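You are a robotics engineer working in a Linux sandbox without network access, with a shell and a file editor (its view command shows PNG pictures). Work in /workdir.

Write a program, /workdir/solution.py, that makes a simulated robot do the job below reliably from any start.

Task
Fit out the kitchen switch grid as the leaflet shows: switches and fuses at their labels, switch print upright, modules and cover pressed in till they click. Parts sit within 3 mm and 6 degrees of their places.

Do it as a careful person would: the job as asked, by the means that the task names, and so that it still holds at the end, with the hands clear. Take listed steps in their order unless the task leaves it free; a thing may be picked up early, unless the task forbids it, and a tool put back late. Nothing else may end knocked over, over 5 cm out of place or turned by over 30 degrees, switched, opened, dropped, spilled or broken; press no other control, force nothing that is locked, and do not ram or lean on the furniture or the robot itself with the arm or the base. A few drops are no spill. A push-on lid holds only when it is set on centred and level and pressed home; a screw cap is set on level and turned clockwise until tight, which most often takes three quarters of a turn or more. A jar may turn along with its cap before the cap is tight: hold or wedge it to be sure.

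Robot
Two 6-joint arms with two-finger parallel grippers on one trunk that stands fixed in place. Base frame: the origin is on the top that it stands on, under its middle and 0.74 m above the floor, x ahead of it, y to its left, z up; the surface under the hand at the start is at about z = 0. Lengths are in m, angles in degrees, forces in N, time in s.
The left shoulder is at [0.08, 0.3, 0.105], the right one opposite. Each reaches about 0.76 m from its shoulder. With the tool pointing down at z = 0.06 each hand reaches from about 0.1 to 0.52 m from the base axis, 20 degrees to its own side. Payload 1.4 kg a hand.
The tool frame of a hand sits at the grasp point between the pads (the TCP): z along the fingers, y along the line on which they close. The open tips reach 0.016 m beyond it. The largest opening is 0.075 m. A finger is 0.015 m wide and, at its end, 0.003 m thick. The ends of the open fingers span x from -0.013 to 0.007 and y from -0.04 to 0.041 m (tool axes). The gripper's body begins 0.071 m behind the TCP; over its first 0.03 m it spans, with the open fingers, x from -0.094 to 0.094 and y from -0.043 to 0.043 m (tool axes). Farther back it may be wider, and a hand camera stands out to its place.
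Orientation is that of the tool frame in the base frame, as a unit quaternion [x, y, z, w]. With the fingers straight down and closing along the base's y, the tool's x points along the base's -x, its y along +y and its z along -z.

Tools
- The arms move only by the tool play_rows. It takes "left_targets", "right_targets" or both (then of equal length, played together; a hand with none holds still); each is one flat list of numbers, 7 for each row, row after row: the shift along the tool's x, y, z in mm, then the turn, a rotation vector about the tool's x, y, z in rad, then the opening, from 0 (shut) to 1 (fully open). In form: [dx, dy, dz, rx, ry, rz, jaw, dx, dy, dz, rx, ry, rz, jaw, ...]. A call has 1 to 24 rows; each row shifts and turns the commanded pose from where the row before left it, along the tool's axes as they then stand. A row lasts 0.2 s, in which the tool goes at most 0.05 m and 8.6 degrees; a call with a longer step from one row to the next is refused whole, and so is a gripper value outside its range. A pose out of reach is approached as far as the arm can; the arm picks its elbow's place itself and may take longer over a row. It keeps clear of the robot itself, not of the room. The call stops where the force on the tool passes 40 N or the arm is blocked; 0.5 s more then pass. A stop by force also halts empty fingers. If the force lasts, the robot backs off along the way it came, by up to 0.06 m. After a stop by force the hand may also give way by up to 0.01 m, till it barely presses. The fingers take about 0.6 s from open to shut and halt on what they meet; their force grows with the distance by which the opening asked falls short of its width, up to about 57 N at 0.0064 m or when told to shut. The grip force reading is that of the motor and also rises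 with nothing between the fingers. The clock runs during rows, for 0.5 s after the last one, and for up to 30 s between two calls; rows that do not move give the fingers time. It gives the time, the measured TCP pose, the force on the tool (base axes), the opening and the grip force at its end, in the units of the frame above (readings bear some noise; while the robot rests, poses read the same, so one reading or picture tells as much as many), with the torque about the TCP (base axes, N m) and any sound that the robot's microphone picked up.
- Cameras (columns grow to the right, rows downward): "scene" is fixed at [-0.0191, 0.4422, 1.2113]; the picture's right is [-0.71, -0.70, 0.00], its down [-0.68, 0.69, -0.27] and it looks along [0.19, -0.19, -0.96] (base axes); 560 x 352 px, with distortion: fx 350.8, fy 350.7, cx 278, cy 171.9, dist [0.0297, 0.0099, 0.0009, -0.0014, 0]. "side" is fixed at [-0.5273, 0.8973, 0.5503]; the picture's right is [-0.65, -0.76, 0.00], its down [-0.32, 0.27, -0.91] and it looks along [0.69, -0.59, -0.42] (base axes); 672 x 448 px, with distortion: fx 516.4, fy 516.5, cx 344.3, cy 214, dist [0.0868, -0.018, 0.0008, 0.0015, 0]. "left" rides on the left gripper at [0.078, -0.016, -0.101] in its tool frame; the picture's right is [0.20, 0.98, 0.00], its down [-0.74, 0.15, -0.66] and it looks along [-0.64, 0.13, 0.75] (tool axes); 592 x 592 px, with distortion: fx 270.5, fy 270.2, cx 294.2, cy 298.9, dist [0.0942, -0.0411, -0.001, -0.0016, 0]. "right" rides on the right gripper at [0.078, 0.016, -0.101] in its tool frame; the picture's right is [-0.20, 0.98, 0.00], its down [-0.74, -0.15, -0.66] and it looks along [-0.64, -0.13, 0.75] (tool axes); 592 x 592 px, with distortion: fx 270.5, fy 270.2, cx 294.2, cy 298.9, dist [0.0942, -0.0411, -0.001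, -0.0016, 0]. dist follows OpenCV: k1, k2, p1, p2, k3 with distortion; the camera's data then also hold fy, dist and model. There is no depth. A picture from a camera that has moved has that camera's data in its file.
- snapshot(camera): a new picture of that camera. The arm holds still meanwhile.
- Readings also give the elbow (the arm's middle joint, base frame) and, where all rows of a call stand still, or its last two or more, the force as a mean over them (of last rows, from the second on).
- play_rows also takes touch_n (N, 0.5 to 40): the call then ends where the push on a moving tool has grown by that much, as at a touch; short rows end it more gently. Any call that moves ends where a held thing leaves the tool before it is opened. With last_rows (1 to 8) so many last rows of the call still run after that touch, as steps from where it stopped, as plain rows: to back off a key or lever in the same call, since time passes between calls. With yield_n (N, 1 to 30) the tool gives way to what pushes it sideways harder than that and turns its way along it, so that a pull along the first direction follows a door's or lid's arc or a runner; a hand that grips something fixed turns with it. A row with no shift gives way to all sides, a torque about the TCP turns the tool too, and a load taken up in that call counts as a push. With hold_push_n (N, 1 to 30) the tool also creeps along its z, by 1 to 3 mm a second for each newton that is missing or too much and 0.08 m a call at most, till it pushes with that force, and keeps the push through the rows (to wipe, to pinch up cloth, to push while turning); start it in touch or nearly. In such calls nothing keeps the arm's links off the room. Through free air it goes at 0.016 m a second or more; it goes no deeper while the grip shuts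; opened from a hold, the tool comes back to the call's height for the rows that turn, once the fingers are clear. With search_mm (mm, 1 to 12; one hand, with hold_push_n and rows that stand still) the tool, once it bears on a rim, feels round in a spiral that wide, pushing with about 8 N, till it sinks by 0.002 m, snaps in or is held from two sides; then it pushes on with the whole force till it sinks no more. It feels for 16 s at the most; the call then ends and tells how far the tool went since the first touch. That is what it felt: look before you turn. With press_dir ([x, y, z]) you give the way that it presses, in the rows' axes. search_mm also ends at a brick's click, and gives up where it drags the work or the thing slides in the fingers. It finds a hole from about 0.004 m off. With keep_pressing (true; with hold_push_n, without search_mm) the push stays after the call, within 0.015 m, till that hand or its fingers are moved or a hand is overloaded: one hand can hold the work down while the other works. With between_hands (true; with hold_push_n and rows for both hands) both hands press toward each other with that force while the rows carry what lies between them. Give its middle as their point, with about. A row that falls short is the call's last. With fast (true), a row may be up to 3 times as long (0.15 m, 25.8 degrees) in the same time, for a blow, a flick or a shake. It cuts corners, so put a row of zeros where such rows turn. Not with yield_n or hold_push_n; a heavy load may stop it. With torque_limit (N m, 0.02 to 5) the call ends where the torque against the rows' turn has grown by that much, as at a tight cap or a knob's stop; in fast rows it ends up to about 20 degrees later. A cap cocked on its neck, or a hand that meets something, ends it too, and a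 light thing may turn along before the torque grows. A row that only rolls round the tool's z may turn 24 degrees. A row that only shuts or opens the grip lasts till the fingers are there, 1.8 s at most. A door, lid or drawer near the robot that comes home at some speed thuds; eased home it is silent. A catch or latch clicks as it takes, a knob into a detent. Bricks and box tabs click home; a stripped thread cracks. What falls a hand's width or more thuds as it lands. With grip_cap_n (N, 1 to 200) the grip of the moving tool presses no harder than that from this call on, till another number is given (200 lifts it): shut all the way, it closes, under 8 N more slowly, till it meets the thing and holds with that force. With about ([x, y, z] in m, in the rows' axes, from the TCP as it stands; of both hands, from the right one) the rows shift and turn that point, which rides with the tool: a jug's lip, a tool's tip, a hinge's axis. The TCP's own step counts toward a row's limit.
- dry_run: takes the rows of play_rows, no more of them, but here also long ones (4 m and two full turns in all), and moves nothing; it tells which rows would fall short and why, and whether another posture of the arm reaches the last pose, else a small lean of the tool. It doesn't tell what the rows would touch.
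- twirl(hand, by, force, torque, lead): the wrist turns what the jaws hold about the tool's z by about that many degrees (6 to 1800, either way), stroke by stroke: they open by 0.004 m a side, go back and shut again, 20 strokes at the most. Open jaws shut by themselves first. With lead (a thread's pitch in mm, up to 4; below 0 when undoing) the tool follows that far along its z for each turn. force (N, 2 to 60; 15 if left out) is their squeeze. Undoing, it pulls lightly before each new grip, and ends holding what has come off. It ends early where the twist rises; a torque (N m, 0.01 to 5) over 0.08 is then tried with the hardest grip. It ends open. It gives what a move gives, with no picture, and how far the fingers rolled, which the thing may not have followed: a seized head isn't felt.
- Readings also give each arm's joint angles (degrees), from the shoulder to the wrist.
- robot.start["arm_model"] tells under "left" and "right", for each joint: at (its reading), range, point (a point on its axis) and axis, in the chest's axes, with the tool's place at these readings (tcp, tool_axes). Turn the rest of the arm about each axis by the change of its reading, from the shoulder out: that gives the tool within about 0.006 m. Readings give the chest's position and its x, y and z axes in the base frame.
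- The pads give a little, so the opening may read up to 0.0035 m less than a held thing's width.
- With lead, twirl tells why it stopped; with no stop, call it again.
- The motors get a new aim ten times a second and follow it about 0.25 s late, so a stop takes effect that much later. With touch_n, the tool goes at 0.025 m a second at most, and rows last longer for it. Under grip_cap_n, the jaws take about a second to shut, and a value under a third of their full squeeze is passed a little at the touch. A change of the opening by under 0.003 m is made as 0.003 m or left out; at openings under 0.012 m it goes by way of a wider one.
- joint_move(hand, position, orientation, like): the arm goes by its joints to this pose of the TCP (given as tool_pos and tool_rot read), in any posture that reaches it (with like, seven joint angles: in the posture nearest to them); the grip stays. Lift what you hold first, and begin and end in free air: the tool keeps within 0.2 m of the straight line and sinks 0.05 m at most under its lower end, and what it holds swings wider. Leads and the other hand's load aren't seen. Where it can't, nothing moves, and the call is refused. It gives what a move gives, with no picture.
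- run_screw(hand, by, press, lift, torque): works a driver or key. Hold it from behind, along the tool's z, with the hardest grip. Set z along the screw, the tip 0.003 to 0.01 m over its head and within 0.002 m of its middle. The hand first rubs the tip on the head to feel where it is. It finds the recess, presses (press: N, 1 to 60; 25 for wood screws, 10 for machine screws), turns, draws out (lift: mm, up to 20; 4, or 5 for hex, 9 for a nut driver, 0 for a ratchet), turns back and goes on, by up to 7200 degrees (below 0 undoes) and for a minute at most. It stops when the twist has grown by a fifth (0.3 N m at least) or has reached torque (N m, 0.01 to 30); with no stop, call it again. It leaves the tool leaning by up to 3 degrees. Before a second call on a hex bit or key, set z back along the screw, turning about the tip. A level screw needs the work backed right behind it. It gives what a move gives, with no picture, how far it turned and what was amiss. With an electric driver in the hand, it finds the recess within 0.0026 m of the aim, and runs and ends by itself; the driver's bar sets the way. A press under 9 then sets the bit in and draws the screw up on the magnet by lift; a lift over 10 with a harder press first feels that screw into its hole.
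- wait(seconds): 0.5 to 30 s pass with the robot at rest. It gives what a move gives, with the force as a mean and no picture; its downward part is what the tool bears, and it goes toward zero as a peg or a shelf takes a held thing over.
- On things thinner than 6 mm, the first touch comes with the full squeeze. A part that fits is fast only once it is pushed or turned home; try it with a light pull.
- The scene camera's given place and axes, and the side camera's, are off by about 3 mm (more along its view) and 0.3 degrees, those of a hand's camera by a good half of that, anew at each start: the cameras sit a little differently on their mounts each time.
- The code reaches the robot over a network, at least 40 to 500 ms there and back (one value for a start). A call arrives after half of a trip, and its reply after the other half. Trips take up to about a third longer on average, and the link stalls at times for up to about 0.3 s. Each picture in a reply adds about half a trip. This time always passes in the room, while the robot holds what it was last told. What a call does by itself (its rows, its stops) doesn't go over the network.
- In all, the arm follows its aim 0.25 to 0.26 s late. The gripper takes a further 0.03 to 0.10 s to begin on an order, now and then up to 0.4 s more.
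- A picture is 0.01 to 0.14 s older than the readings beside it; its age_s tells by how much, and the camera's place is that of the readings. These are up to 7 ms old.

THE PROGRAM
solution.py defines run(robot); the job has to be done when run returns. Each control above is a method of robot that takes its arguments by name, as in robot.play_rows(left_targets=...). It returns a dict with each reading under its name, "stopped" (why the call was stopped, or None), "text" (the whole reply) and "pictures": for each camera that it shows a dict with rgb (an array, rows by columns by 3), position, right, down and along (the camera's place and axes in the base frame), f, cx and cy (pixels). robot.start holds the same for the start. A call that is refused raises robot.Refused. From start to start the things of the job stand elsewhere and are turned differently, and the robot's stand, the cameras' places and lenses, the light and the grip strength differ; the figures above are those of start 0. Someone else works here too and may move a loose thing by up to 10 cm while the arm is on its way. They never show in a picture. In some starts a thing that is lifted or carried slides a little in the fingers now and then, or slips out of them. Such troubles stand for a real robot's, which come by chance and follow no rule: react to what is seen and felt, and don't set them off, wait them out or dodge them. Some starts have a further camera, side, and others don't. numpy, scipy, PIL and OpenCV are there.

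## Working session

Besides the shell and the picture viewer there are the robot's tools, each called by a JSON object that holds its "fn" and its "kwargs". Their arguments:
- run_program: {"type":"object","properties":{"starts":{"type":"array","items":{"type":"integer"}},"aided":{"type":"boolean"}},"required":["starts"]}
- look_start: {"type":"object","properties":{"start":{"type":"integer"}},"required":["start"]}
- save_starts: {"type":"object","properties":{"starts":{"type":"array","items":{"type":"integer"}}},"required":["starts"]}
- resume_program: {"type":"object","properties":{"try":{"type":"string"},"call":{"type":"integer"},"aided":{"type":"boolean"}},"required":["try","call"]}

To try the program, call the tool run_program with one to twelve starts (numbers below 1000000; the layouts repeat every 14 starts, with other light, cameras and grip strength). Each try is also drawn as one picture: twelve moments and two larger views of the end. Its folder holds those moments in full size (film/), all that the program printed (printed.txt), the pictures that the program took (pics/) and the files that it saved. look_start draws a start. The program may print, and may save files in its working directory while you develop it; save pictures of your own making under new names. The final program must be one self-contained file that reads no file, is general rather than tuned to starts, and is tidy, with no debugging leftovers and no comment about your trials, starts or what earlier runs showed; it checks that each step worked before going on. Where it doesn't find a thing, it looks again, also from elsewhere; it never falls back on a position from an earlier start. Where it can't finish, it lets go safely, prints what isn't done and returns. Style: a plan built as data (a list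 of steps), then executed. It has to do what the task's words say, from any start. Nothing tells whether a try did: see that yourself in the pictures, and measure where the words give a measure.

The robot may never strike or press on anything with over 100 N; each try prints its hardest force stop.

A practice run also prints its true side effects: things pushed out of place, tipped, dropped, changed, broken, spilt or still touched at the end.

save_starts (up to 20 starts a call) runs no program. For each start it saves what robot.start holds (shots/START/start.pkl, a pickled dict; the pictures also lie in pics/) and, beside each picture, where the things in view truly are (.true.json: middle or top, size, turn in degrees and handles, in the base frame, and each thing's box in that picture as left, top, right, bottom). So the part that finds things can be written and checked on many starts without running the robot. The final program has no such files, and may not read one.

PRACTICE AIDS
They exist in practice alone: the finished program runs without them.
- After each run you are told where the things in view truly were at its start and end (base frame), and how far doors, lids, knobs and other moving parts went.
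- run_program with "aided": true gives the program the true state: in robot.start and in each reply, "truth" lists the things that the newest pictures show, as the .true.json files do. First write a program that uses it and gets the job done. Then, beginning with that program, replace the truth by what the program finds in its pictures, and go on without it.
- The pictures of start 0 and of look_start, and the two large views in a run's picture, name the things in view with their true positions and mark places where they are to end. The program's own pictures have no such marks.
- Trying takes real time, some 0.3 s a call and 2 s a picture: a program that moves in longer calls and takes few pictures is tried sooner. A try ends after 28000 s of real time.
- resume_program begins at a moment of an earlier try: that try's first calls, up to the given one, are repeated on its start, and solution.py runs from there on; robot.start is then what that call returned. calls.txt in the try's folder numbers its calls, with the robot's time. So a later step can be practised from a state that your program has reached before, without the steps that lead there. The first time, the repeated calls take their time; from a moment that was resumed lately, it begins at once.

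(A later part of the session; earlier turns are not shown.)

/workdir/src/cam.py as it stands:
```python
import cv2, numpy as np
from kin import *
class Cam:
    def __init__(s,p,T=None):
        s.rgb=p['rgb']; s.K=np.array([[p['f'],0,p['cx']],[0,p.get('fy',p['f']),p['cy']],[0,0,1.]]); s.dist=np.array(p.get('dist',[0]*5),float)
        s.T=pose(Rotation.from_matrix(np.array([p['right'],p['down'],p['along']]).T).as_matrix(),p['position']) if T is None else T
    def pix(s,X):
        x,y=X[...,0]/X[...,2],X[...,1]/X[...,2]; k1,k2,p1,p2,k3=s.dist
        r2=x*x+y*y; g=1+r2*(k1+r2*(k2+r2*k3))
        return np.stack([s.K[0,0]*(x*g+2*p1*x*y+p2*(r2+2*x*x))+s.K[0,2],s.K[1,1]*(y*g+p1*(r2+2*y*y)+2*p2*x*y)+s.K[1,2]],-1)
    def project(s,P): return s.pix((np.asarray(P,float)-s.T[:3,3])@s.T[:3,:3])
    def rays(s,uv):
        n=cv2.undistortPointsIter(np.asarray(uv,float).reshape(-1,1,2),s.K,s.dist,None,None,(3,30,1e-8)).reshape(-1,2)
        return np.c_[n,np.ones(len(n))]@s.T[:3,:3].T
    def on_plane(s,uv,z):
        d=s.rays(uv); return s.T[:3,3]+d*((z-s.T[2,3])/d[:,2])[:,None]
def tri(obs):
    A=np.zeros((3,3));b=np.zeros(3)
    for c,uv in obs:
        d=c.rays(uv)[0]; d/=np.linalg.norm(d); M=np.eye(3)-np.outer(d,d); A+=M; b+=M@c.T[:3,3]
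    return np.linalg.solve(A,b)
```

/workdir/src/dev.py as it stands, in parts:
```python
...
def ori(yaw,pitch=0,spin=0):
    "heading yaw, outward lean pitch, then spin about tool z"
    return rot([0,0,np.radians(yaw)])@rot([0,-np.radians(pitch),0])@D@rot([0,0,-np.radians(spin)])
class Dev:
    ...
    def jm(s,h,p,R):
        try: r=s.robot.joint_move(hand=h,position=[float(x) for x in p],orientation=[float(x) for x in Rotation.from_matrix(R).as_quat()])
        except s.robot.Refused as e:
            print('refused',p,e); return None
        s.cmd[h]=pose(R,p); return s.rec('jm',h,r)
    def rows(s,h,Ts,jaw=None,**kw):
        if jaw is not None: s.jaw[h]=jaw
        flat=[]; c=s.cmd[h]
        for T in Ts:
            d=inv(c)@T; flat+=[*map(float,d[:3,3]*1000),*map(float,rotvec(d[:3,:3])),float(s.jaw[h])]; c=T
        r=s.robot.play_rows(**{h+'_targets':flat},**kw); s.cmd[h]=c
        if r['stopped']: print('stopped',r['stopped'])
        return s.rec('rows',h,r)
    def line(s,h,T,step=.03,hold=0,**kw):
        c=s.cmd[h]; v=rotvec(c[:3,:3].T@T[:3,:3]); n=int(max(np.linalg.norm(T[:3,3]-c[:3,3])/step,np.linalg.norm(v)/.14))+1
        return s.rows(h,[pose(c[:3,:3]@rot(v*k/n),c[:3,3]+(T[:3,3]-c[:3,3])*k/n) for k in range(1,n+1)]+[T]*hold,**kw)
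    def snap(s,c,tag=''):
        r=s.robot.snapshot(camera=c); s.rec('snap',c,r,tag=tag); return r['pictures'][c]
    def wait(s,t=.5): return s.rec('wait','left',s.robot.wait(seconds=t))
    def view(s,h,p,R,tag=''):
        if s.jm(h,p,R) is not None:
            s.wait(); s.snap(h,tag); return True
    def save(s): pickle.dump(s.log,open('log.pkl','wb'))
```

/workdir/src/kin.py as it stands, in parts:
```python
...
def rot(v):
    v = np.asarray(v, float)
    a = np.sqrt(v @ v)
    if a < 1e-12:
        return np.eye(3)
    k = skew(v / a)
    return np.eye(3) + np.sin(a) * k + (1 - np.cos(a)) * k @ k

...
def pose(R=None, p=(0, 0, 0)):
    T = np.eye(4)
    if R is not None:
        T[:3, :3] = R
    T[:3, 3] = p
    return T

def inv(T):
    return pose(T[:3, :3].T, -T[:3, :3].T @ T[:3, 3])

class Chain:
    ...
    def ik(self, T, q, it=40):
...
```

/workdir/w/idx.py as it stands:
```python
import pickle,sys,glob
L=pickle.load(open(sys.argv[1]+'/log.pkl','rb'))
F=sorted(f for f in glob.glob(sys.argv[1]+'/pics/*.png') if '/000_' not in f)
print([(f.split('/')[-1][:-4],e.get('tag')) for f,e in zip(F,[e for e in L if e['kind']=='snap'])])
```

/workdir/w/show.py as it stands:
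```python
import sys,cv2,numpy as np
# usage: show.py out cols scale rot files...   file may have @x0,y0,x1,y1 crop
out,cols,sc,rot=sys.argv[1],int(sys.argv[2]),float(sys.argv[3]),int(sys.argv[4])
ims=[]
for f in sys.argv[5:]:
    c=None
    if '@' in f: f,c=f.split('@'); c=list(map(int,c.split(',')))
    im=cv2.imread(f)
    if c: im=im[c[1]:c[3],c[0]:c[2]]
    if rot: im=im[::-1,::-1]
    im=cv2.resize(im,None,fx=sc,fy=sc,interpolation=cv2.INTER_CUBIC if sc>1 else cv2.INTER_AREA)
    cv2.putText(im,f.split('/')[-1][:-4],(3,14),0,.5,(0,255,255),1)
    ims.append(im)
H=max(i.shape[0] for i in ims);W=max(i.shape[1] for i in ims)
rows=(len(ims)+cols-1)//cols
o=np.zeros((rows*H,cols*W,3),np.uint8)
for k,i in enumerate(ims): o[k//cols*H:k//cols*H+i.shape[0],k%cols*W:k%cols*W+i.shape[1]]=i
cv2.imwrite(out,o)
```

View /workdir/w/a.png

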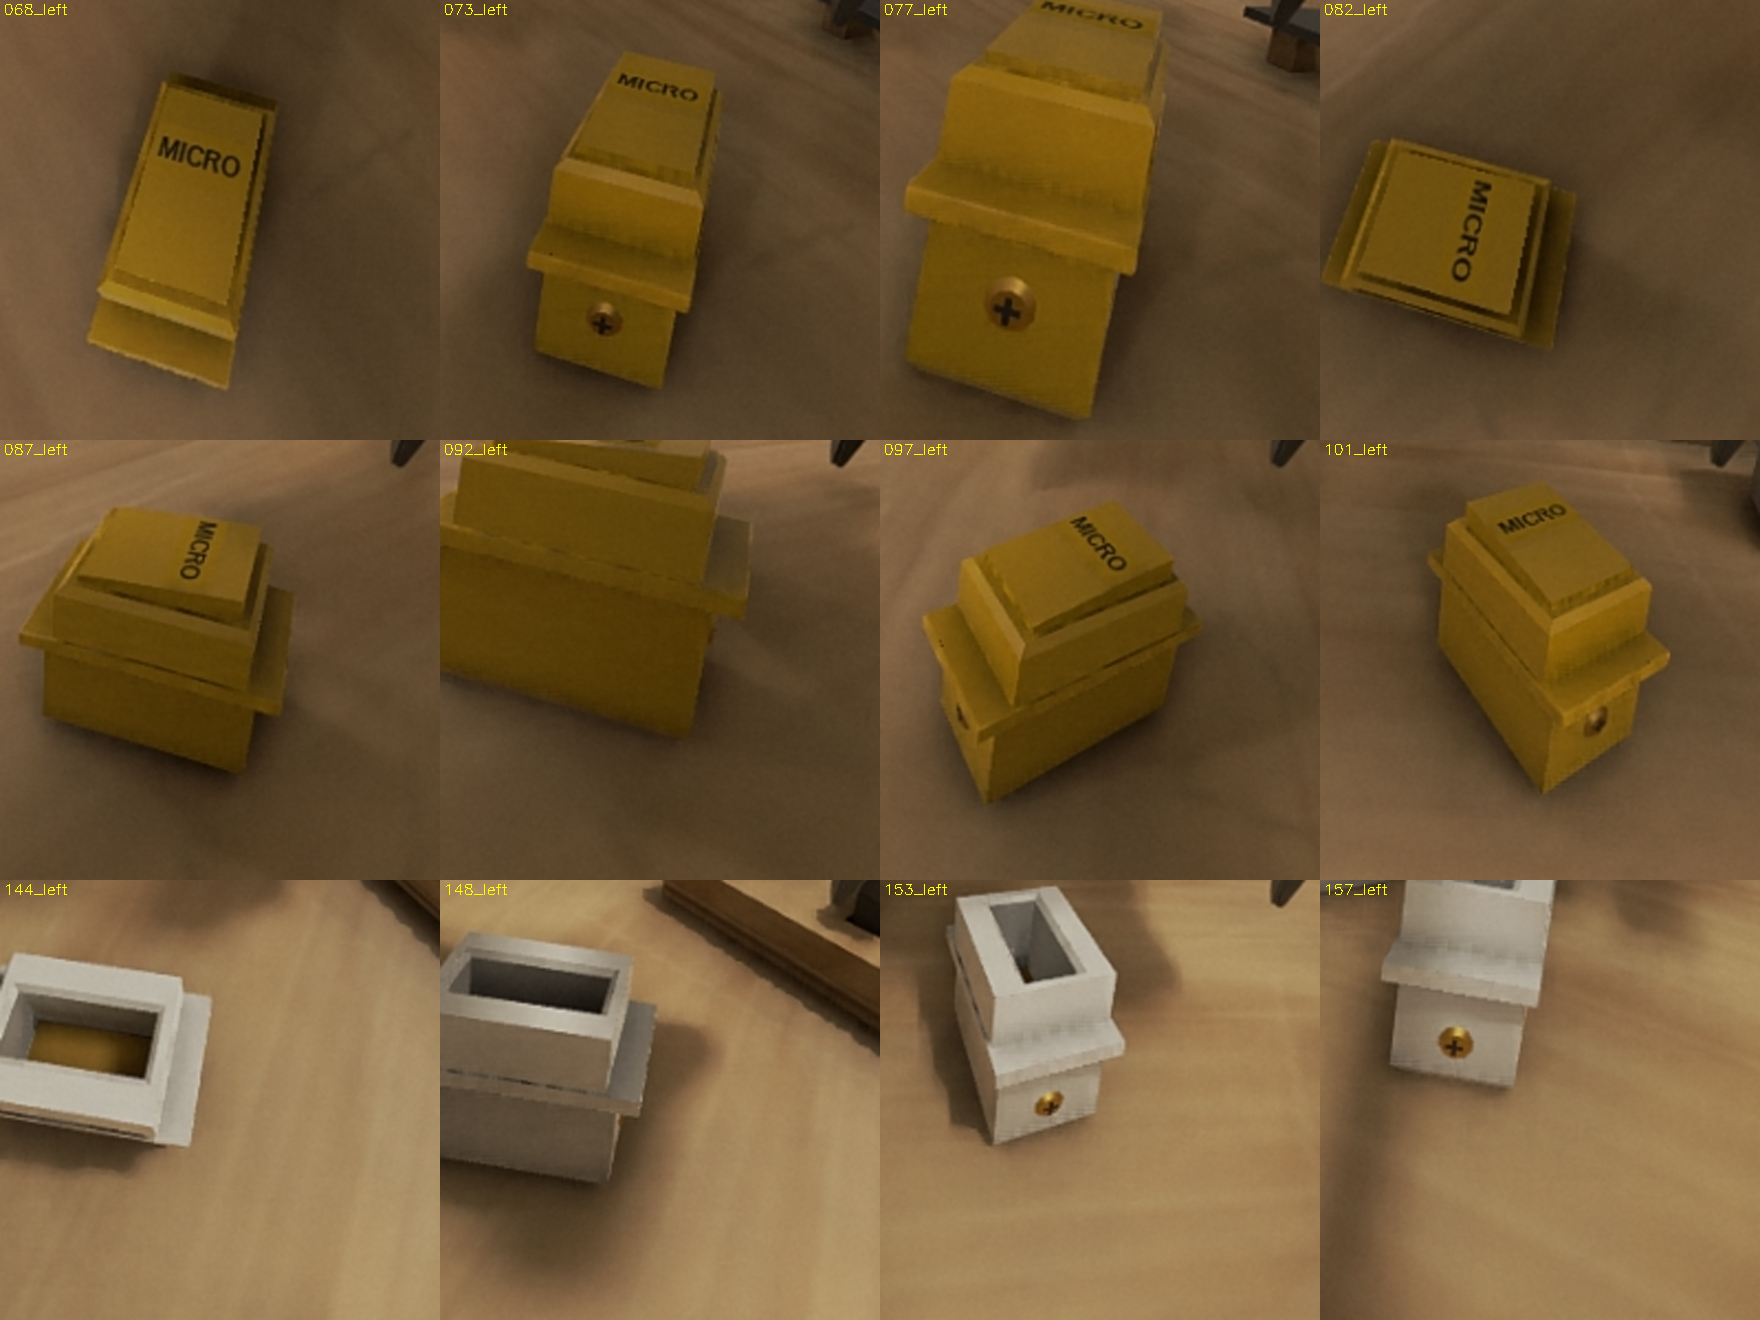

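```bash
cd /workdir; P=runs/005_start0/pics; python3 w/show.py w/a.png 3 1 1 $(for i in 041 044 055 106 111 118 124 128 138; do echo $P/${i}_left.png@0,0,592,380; done) $(for i in 168 174 181; do echo $P/${i}_right.png@0,0,592,380; done)
```

```text
(no output)
```

View /workdir/w/a.png

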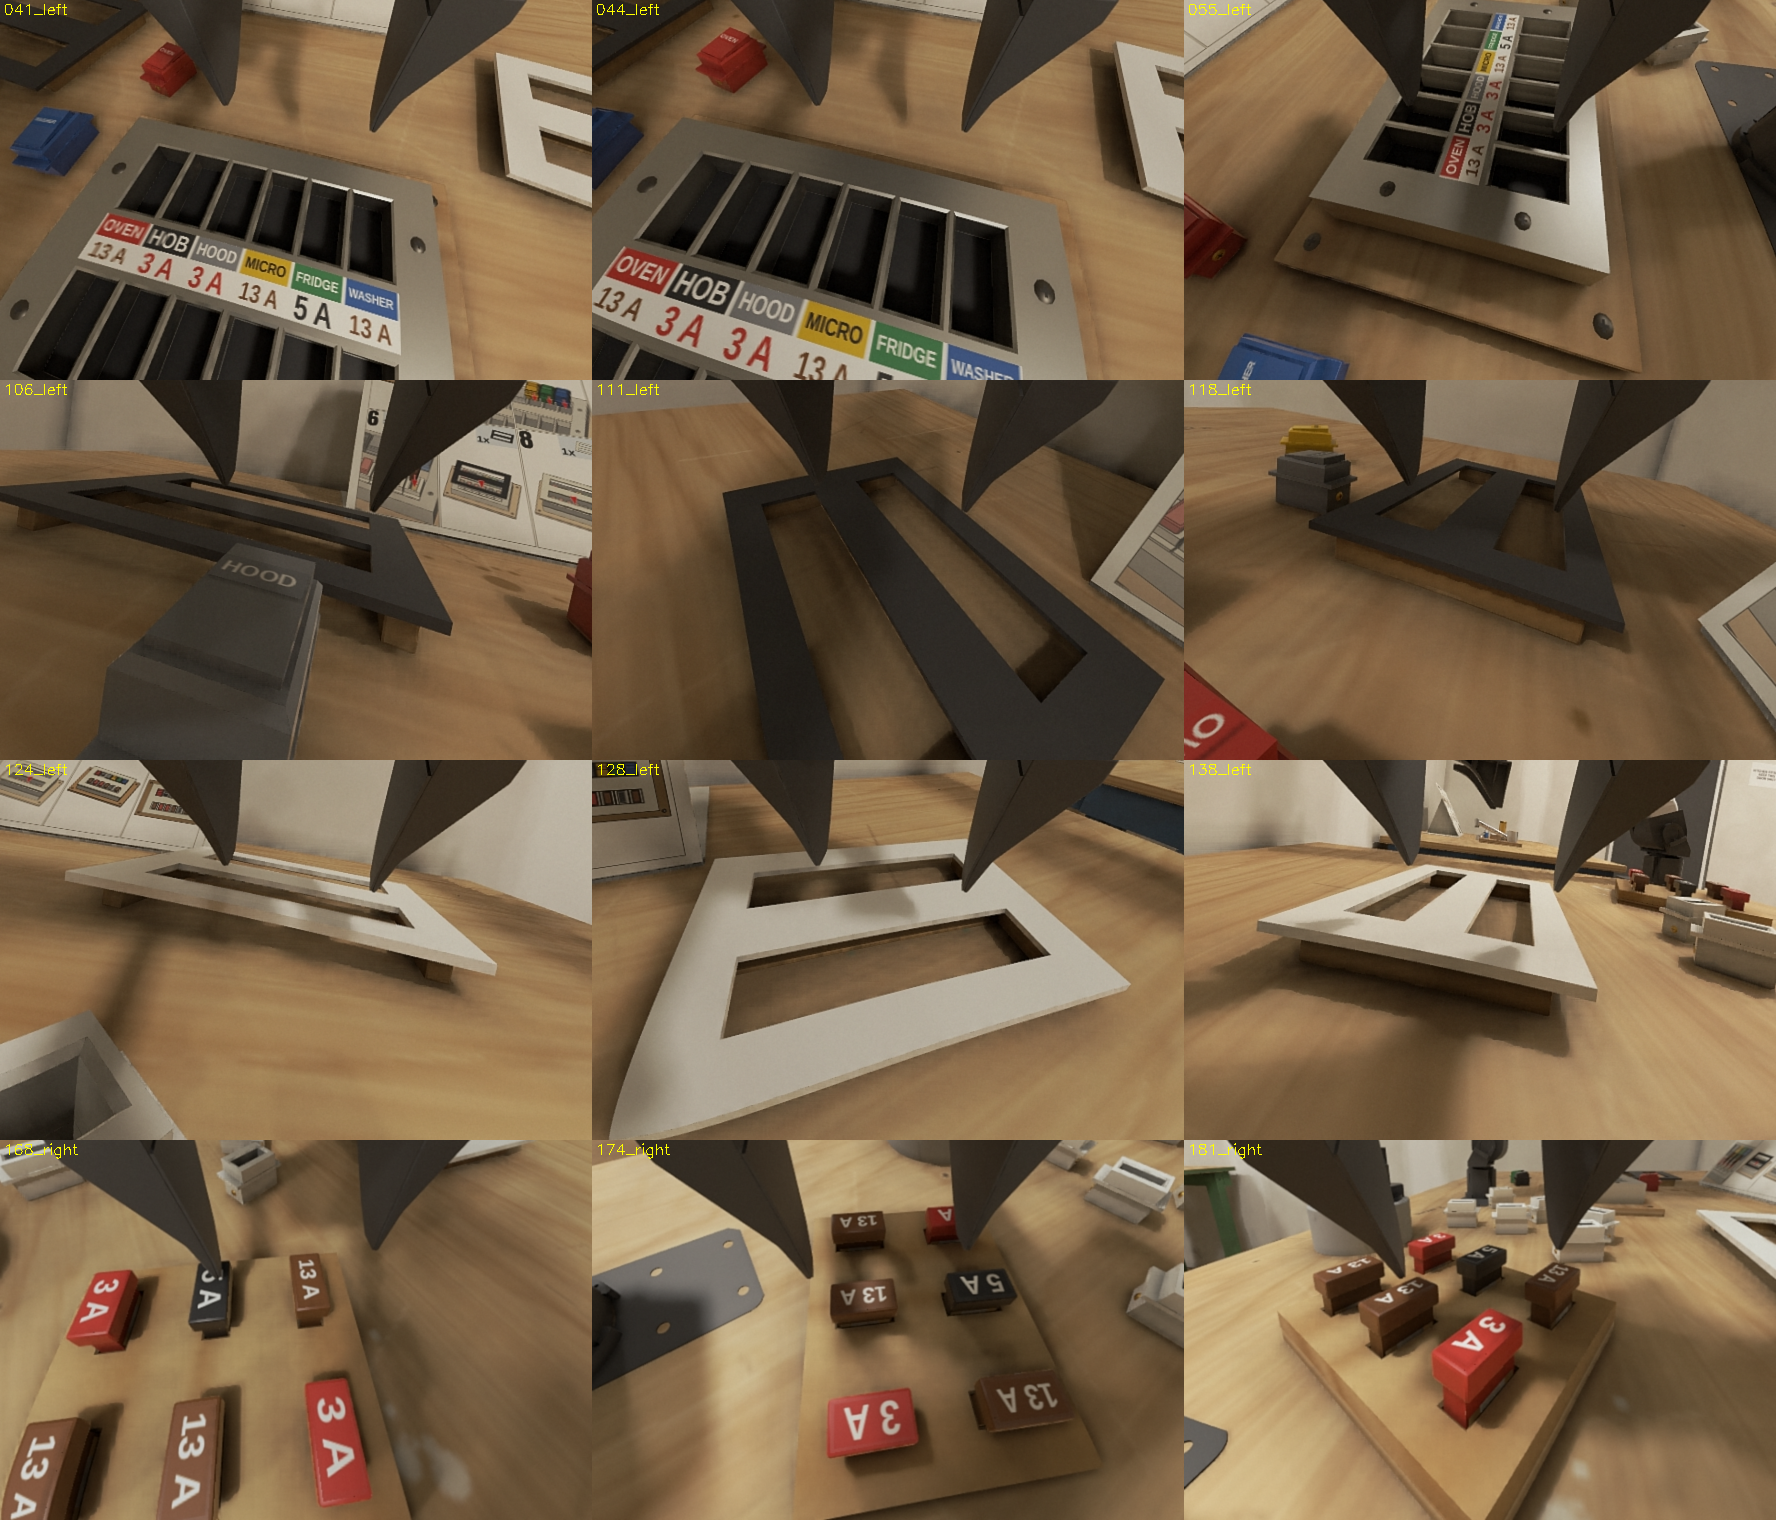

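```bash
cd /workdir; cat > solution.py <<'EOF'
import sys; sys.path.insert(0,'/workdir/src')
from dev import *
def run(robot):
    d=Dev(robot)
    d.jm('right',[.30,-.12,.10],ori(55,45))
    for spin,jaw in ((0,1),(0,0),(45,.4),(90,.4),(90,1),(-45,0)):
        d.jm('left',[.36,-.03,.09],ori(-35,0,spin))
        d.rows('left',[d.cmd['left']],jaw=jaw); d.wait(); d.snap('right','finger')
    d.jm('right',[.3,-.3,.12],ori(0,0))
    h='left'
    d.jm(h,[.36,-.03,.09],ori(-35,0,0))
    # fingers against the white cover
    d.jm(h,[.42,.02,.05],ori(-35,10,0))
    for jaw in (0,.2,.45,.6,.8,1):
        d.rows(h,[d.cmd[h]],jaw=jaw); d.wait(); d.snap(h,'jaw')
    d.jm(h,[.36,.1,.12],ori(-35,0,0))
    rng=np.random.default_rng(0); n=0
    g=np.array([.26,.29,0])
    while n<40:
        yaw=rng.uniform(-120,120); u=np.array([np.cos(np.radians(yaw)),np.sin(np.radians(yaw)),0])
        p=g+u*rng.uniform(-.04,.1)+np.r_[rng.uniform(-.05,.05,2),rng.uniform(.075,.14)]
        R=rot(np.r_[rng.uniform(-.25,.25,2),0])@ori(yaw)
        q,e=d.ch[h].ik(pose(R,p),np.radians([0,10,90,75,90,yaw]))
        if e>1e-5 or (q<d.ch[h].lo+.05).any() or (q>d.ch[h].hi-.05).any(): continue
        if d.view(h,p,R,'grid'): n+=1
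    d.save()
EOF
```

```text
(no output)
```

{"fn": "run_program", "kwargs": {"starts": [0]}}

```text
start 0: the program ran to its end; ended at 171 s after 167 calls; force stops 0; side effects: none; picture: runs/006_start0/film.png
truly, at the start (base frame, m): thirteen amp fuse carrier middle [0.137, -0.158, 0.023], turned 155.0 degrees; three amp fuse carrier middle [0.12, -0.086, 0.023], turned 155.0 degrees; three amp fuse carrier middle [0.179, -0.178, 0.023], turned 155.0 degrees; thirteen amp fuse carrier middle [0.204, -0.125, 0.023], turned 155.0 degrees; five amp fuse carrier middle [0.162, -0.106, 0.023], turned 155.0 degrees; thirteen amp fuse carrier middle [0.096, -0.139, 0.023], turned 155.0 degrees; locking frame middle [0.435, 0.607, 0.018], turned -96.0 degrees; oven switch module middle [0.404, 0.425, 0.019], turned -103.0 degrees; hob switch module middle [0.126, 0.485, 0.019], turned -70.0 degrees; hood switch module middle [0.313, 0.568, 0.019], turned -93.0 degrees; microwave switch module middle [0.239, 0.651, 0.019], turned -51.0 degrees; fridge switch module middle [0.109, 0.542, 0.019], turned -113.0 degrees; washer switch module middle [0.317, 0.462, 0.019], turned -87.0 degrees; fuse module middle [0.119, 0.2, 0.017], turned -62.0 degrees; fuse module middle [0.156, 0.06, 0.017], turned -78.0 degrees; fuse module middle [0.09, 0.076, 0.017], turned -81.0 degrees
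truly, at the end (base frame, m): thirteen amp fuse carrier middle [0.137, -0.158, 0.023], turned 155.0 degrees; three amp fuse carrier middle [0.12, -0.086, 0.023], turned 155.0 degrees; three amp fuse carrier middle [0.179, -0.178, 0.023], turned 155.0 degrees; thirteen amp fuse carrier middle [0.204, -0.125, 0.023], turned 155.0 degrees; five amp fuse carrier middle [0.162, -0.106, 0.023], turned 155.0 degrees; thirteen amp fuse carrier middle [0.096, -0.139, 0.023], turned 155.0 degrees; locking frame middle [0.435, 0.607, 0.018], turned -96.0 degrees; oven switch module middle [0.404, 0.425, 0.019], turned -103.0 degrees; hob switch module middle [0.126, 0.485, 0.019], turned -70.0 degrees; hood switch module middle [0.313, 0.568, 0.019], turned -93.0 degrees; microwave switch module middle [0.239, 0.651, 0.019], turned -51.0 degrees; fridge switch module middle [0.109, 0.542, 0.019], turned -113.0 degrees; washer switch module middle [0.317, 0.462, 0.019], turned -87.0 degrees; fuse module middle [0.119, 0.2, 0.017], turned -62.0 degrees; fuse module middle [0.156, 0.06, 0.017], turned -78.0 degrees; fuse module middle [0.09, 0.076, 0.017], turned -81.0 degrees
refused [0.36, -0.03, 0.09] it found no way there; nothing moved
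refused [0.36, -0.03, 0.09] it found no way there; nothing moved
refused [0.36, -0.03, 0.09] it found no way there; nothing moved
refused [0.36, -0.03, 0.09] it found no way there; nothing moved
refused [0.36, -0.03, 0.09] it found no way there; nothing moved
```

```bash
cd /workdir; R=runs/006_start0; python3 w/idx.py $R | cut -c1-400; F=($(ls $R/pics/*.png | grep -v /000_)); python3 w/show.py w/a.png 3 1.5 1 $(for i in 0 1 2 3 4 5; do echo ${F[$i]}@100,120,500,450; done)  $(for i in 6 8 11; do echo ${F[$i]}@100,190,500,520; done)
```

```text
[('005_right', 'finger'), ('010_right', 'finger'), ('014_right', 'finger'), ('019_right', 'finger'), ('024_right', 'finger'), ('028_right', 'finger'), ('035_left', 'jaw'), ('039_left', 'jaw'), ('042_left', 'jaw'), ('046_left', 'jaw'), ('049_left', 'jaw'), ('053_left', 'jaw'), ('058_left', 'grid'), ('061_left', 'grid'), ('065_left', 'grid'), ('068_left', 'grid'), ('072_left', 'grid'), ('075_left', 
```

View /workdir/w/a.png

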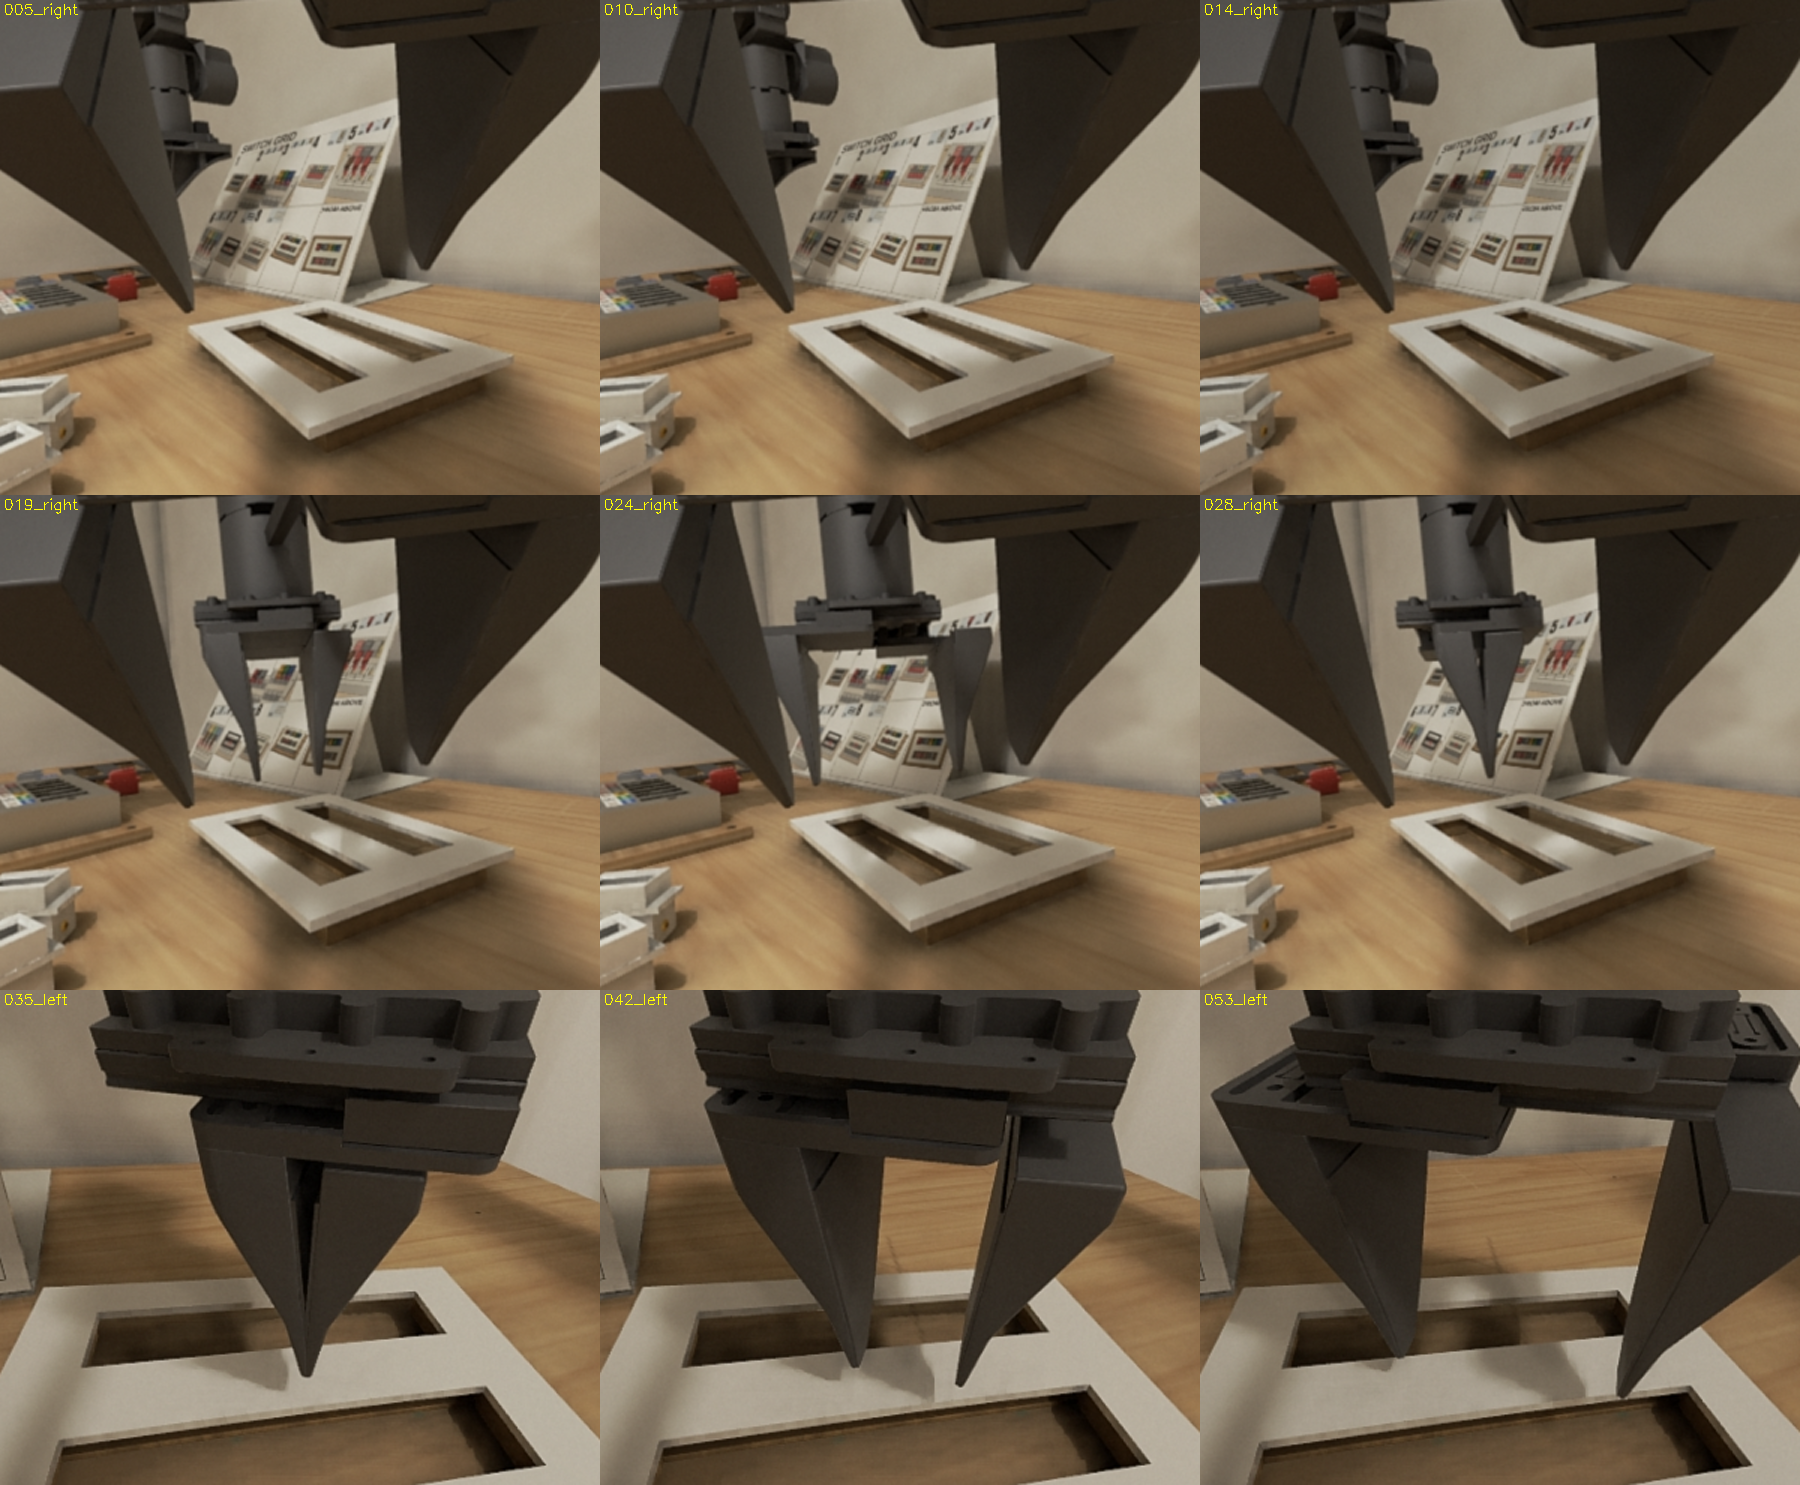

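```bash
cd /workdir; cat > w/data.py <<'EOF'
import sys,pickle,glob; sys.path.insert(0,'/workdir/src')
from cam import *
np.set_printoptions(precision=3,suppress=True,linewidth=170)
def load(run,tag=None):
    L=pickle.load(open(f'/workdir/runs/{run}/log.pkl','rb'))
    F=sorted(f for f in glob.glob(f'/workdir/runs/{run}/pics/*.png') if '/000_' not in f)
    out=[]
    for f,e in zip(F,[e for e in L if e['kind']=='snap']):
        if tag and e['tag']!=tag: continue
        c=Cam(e['r']['pictures'][e['hand']]); c.name=f.split('/')[-1][:-4]; c.hand=e['hand']; c.last=e['last']; c.tag=e['tag']; c.cmd=e['cmd']
        if c.hand in('left','right'):
            c.tool=pose(Rotation.from_quat(c.last[c.hand+'_tool_rot']).as_matrix(),c.last[c.hand+'_tool_pos']); c.opening=c.last[c.hand+'_opening']
        out.append(c)
    return out
def rectify(c,T,x0,x1,y0,y1,s,z=0):
    X,Y=np.meshgrid(np.arange(x0,x1,1/s),np.arange(y1,y0,-1/s))
    P=np.stack([X,Y,0*X+z],-1)/1000@T[:3,:3].T+T[:3,3]
    uv=c.project(P).astype(np.float32)
    return cv2.remap(c.rgb[...,::-1],uv[...,0],uv[...,1],cv2.INTER_CUBIC)
EOF
cd w; python3 -c "
from data import *
C=load('006_start0')
for h in ('left','right'):
    M=np.array([inv(c.tool)@c.T for c in C if c.hand==h]); print(np.array2string(M.mean(0),precision=5),M.std(0).max())
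print([round(c.opening,4) for c in C if c.tag=='jaw'])
C=load('006_start0','grid')
ims=[cv2.resize(c.rgb[::-1,::-1,::-1][170:],None,fx=.38,fy=.38,interpolation=cv2.INTER_AREA).copy() for c in C]
for k,i in enumerate(ims): cv2.putText(i,str(k),(3,14),0,.5,(0,255,255),1)
cv2.imwrite('a.png',np.vstack([np.hstack(ims[k:k+8]) for k in range(0,40,8)]))
"; cd ..; P=runs/005_start0/pics; python3 w/show.py w/b.png 1 3 0 $P/044_left.png@90,0,592,270
```

```text
[[ 0.20245 -0.73845 -0.6432   0.07761]
 [ 0.97929  0.15275  0.13286 -0.01591]
 [ 0.00014 -0.65678  0.75408 -0.1011 ]
 [ 0.       0.       0.       1.     ]] 0.0008634726814421828
[[-0.20337 -0.73817 -0.64323  0.07811]
 [ 0.9791  -0.15196 -0.13516  0.01594]
 [ 0.00203 -0.65727  0.75365 -0.10105]
 [ 0.       0.       0.       1.     ]] 0.0004776108269565905
[0.0, 0.0149, 0.034, 0.0449, 0.0601, 0.075]
```

View /workdir/w/a.png

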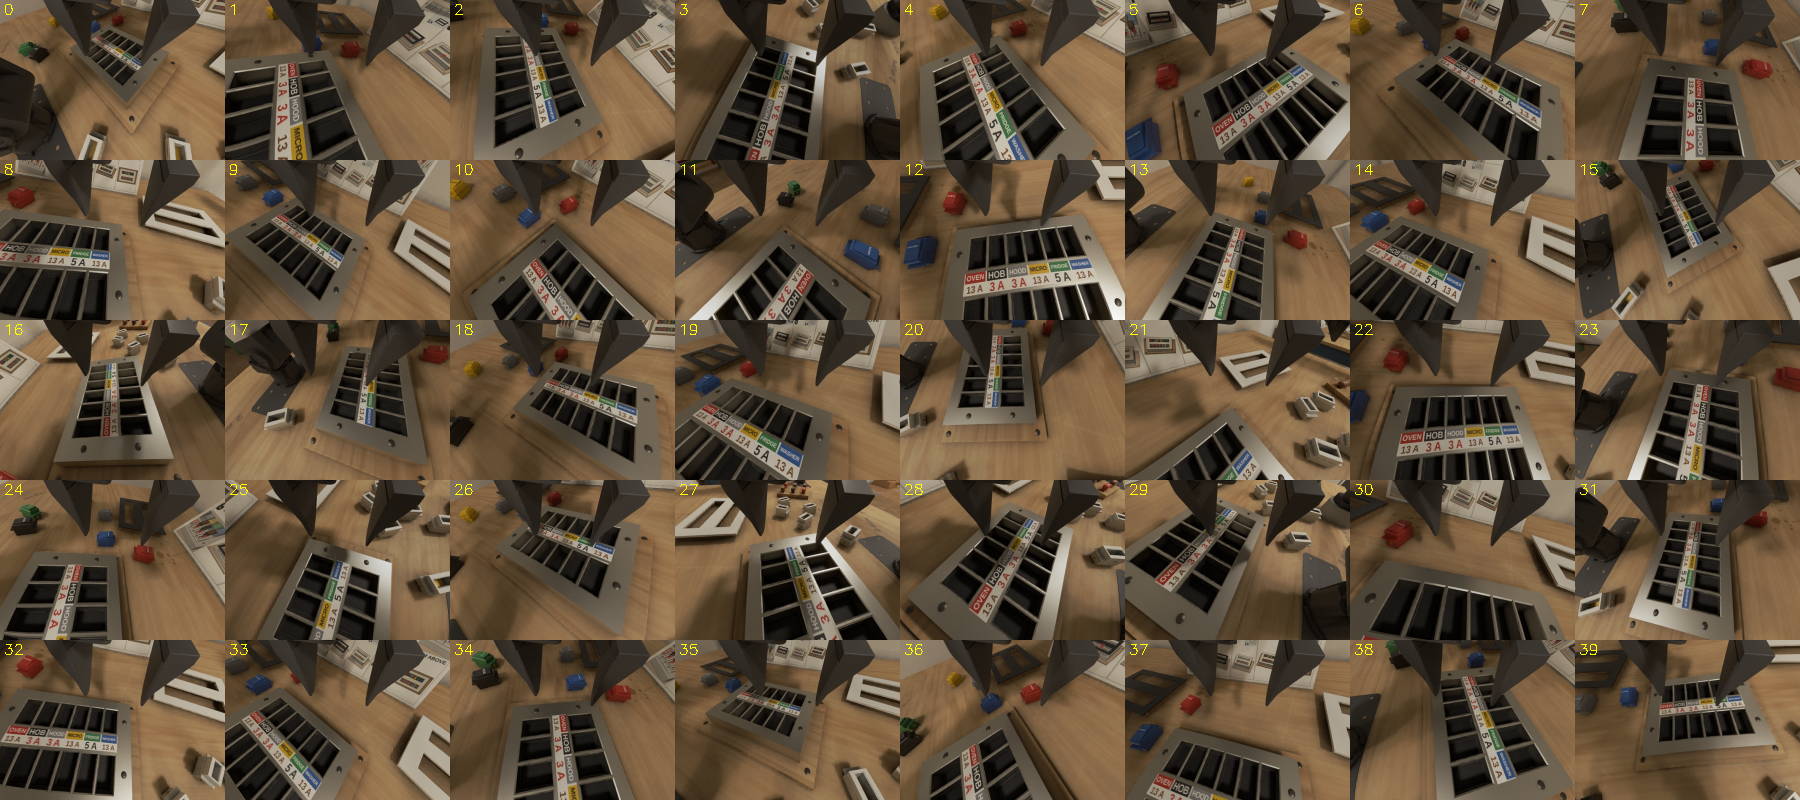

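View /workdir/w/b.png

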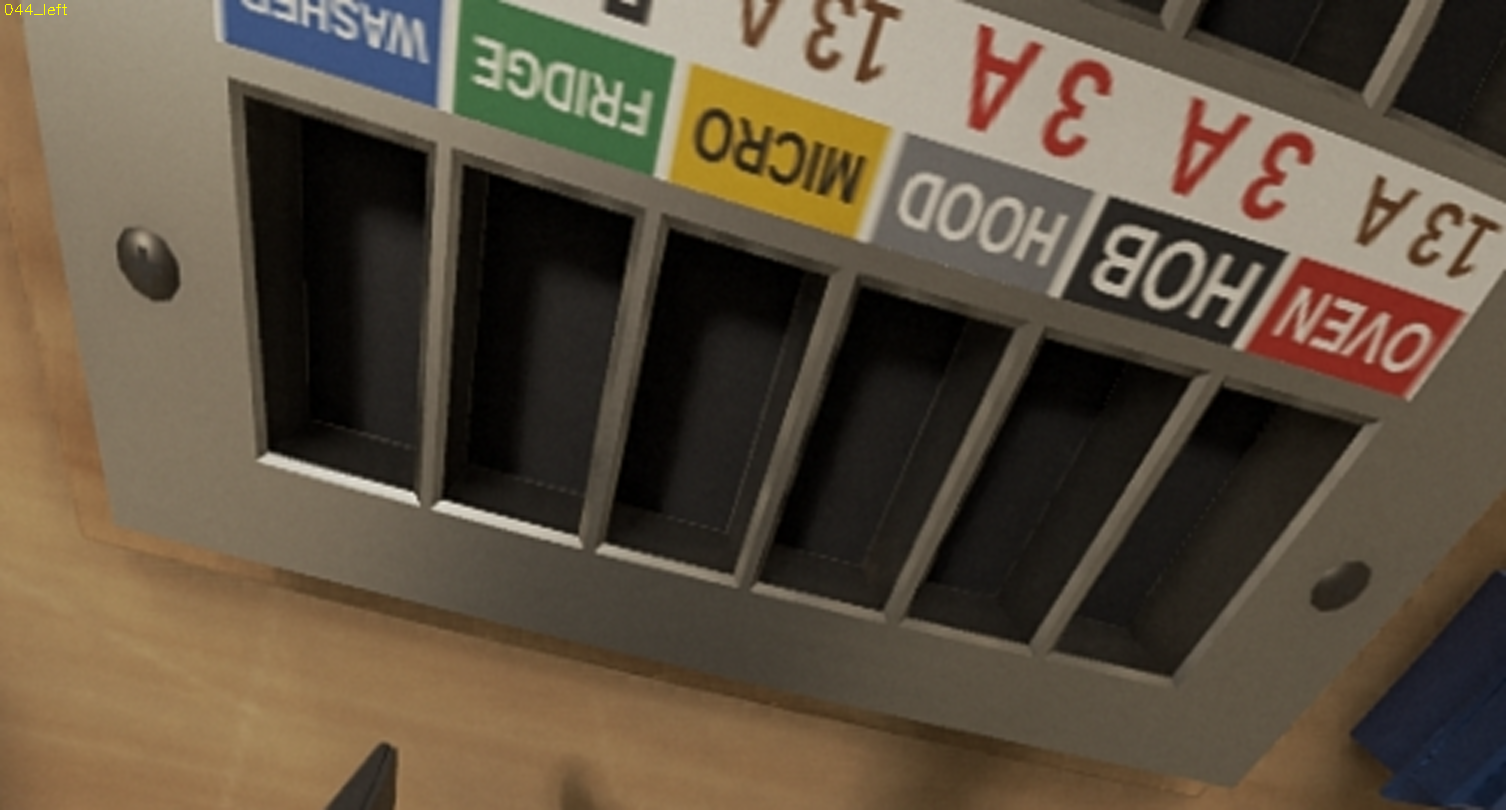

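```bash
cd /workdir/w; cat > t1.py <<'EOF'
from data import *
from scipy.optimize import least_squares
C={c.name:c for c in load('005_start0')}
c=C['044_left']
uv=(np.array([(229,78),(256,458),(1381,422),(1176,683),(117,523),(1240,787)])+.5)/3-.5+[90,0]
print(c.on_plane(uv,.04))
def pts(x): 
    a,y0,y1=x[6:9]
    return np.array([(a,y0,0),(a,y1,0),(-a,y0,0),(-a,y1,0),(100,71,0),(-100,71,0)])/1000
def T(x): return pose(rot(x[:3])@rot([0,0,-np.pi/2]),x[3:6])
r=least_squares(lambda x:(c.project(pts(x)@T(x)[:3,:3].T+x[3:6])-uv).ravel(),[0,0,0,.26,.29,.04,77,15,55],x_scale=[1]*6+[1000]*3)
print(r.x,np.degrees(r.x[:3]),r.fun)
G=T(r.x)
im=rectify(c,G,-110,110,-30,80,8)
for x in range(-100,101,10): cv2.line(im,(8*(x+110),0),(8*(x+110),10),(0,255,255)); cv2.putText(im,str(x),(8*(x+110)-10,24),0,.4,(0,255,255))
for y in range(-30,80,5): cv2.line(im,(0,8*(80-y)),(10,8*(80-y)),(0,255,255)); cv2.putText(im,str(y),(12,8*(80-y)+4),0,.4,(0,255,255))
cv2.imwrite('a.png',im); np.save('G044.npy',G)
EOF
python3 t1.py
```

```text
[[0.281 0.228 0.04 ]
 [0.322 0.228 0.04 ]
 [0.285 0.387 0.04 ]
 [0.326 0.385 0.04 ]
 [0.336 0.206 0.04 ]
 [0.343 0.41  0.04 ]]
[ 0.041  0.021 -0.019  0.268  0.306  0.043 77.06  15.111 55.601] [ 2.371  1.218 -1.101] [ 0.056  0.669  0.573 -0.187  0.24  -0.8    0.869  0.868 -0.75  -0.445 -1.13  -0.155]
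```

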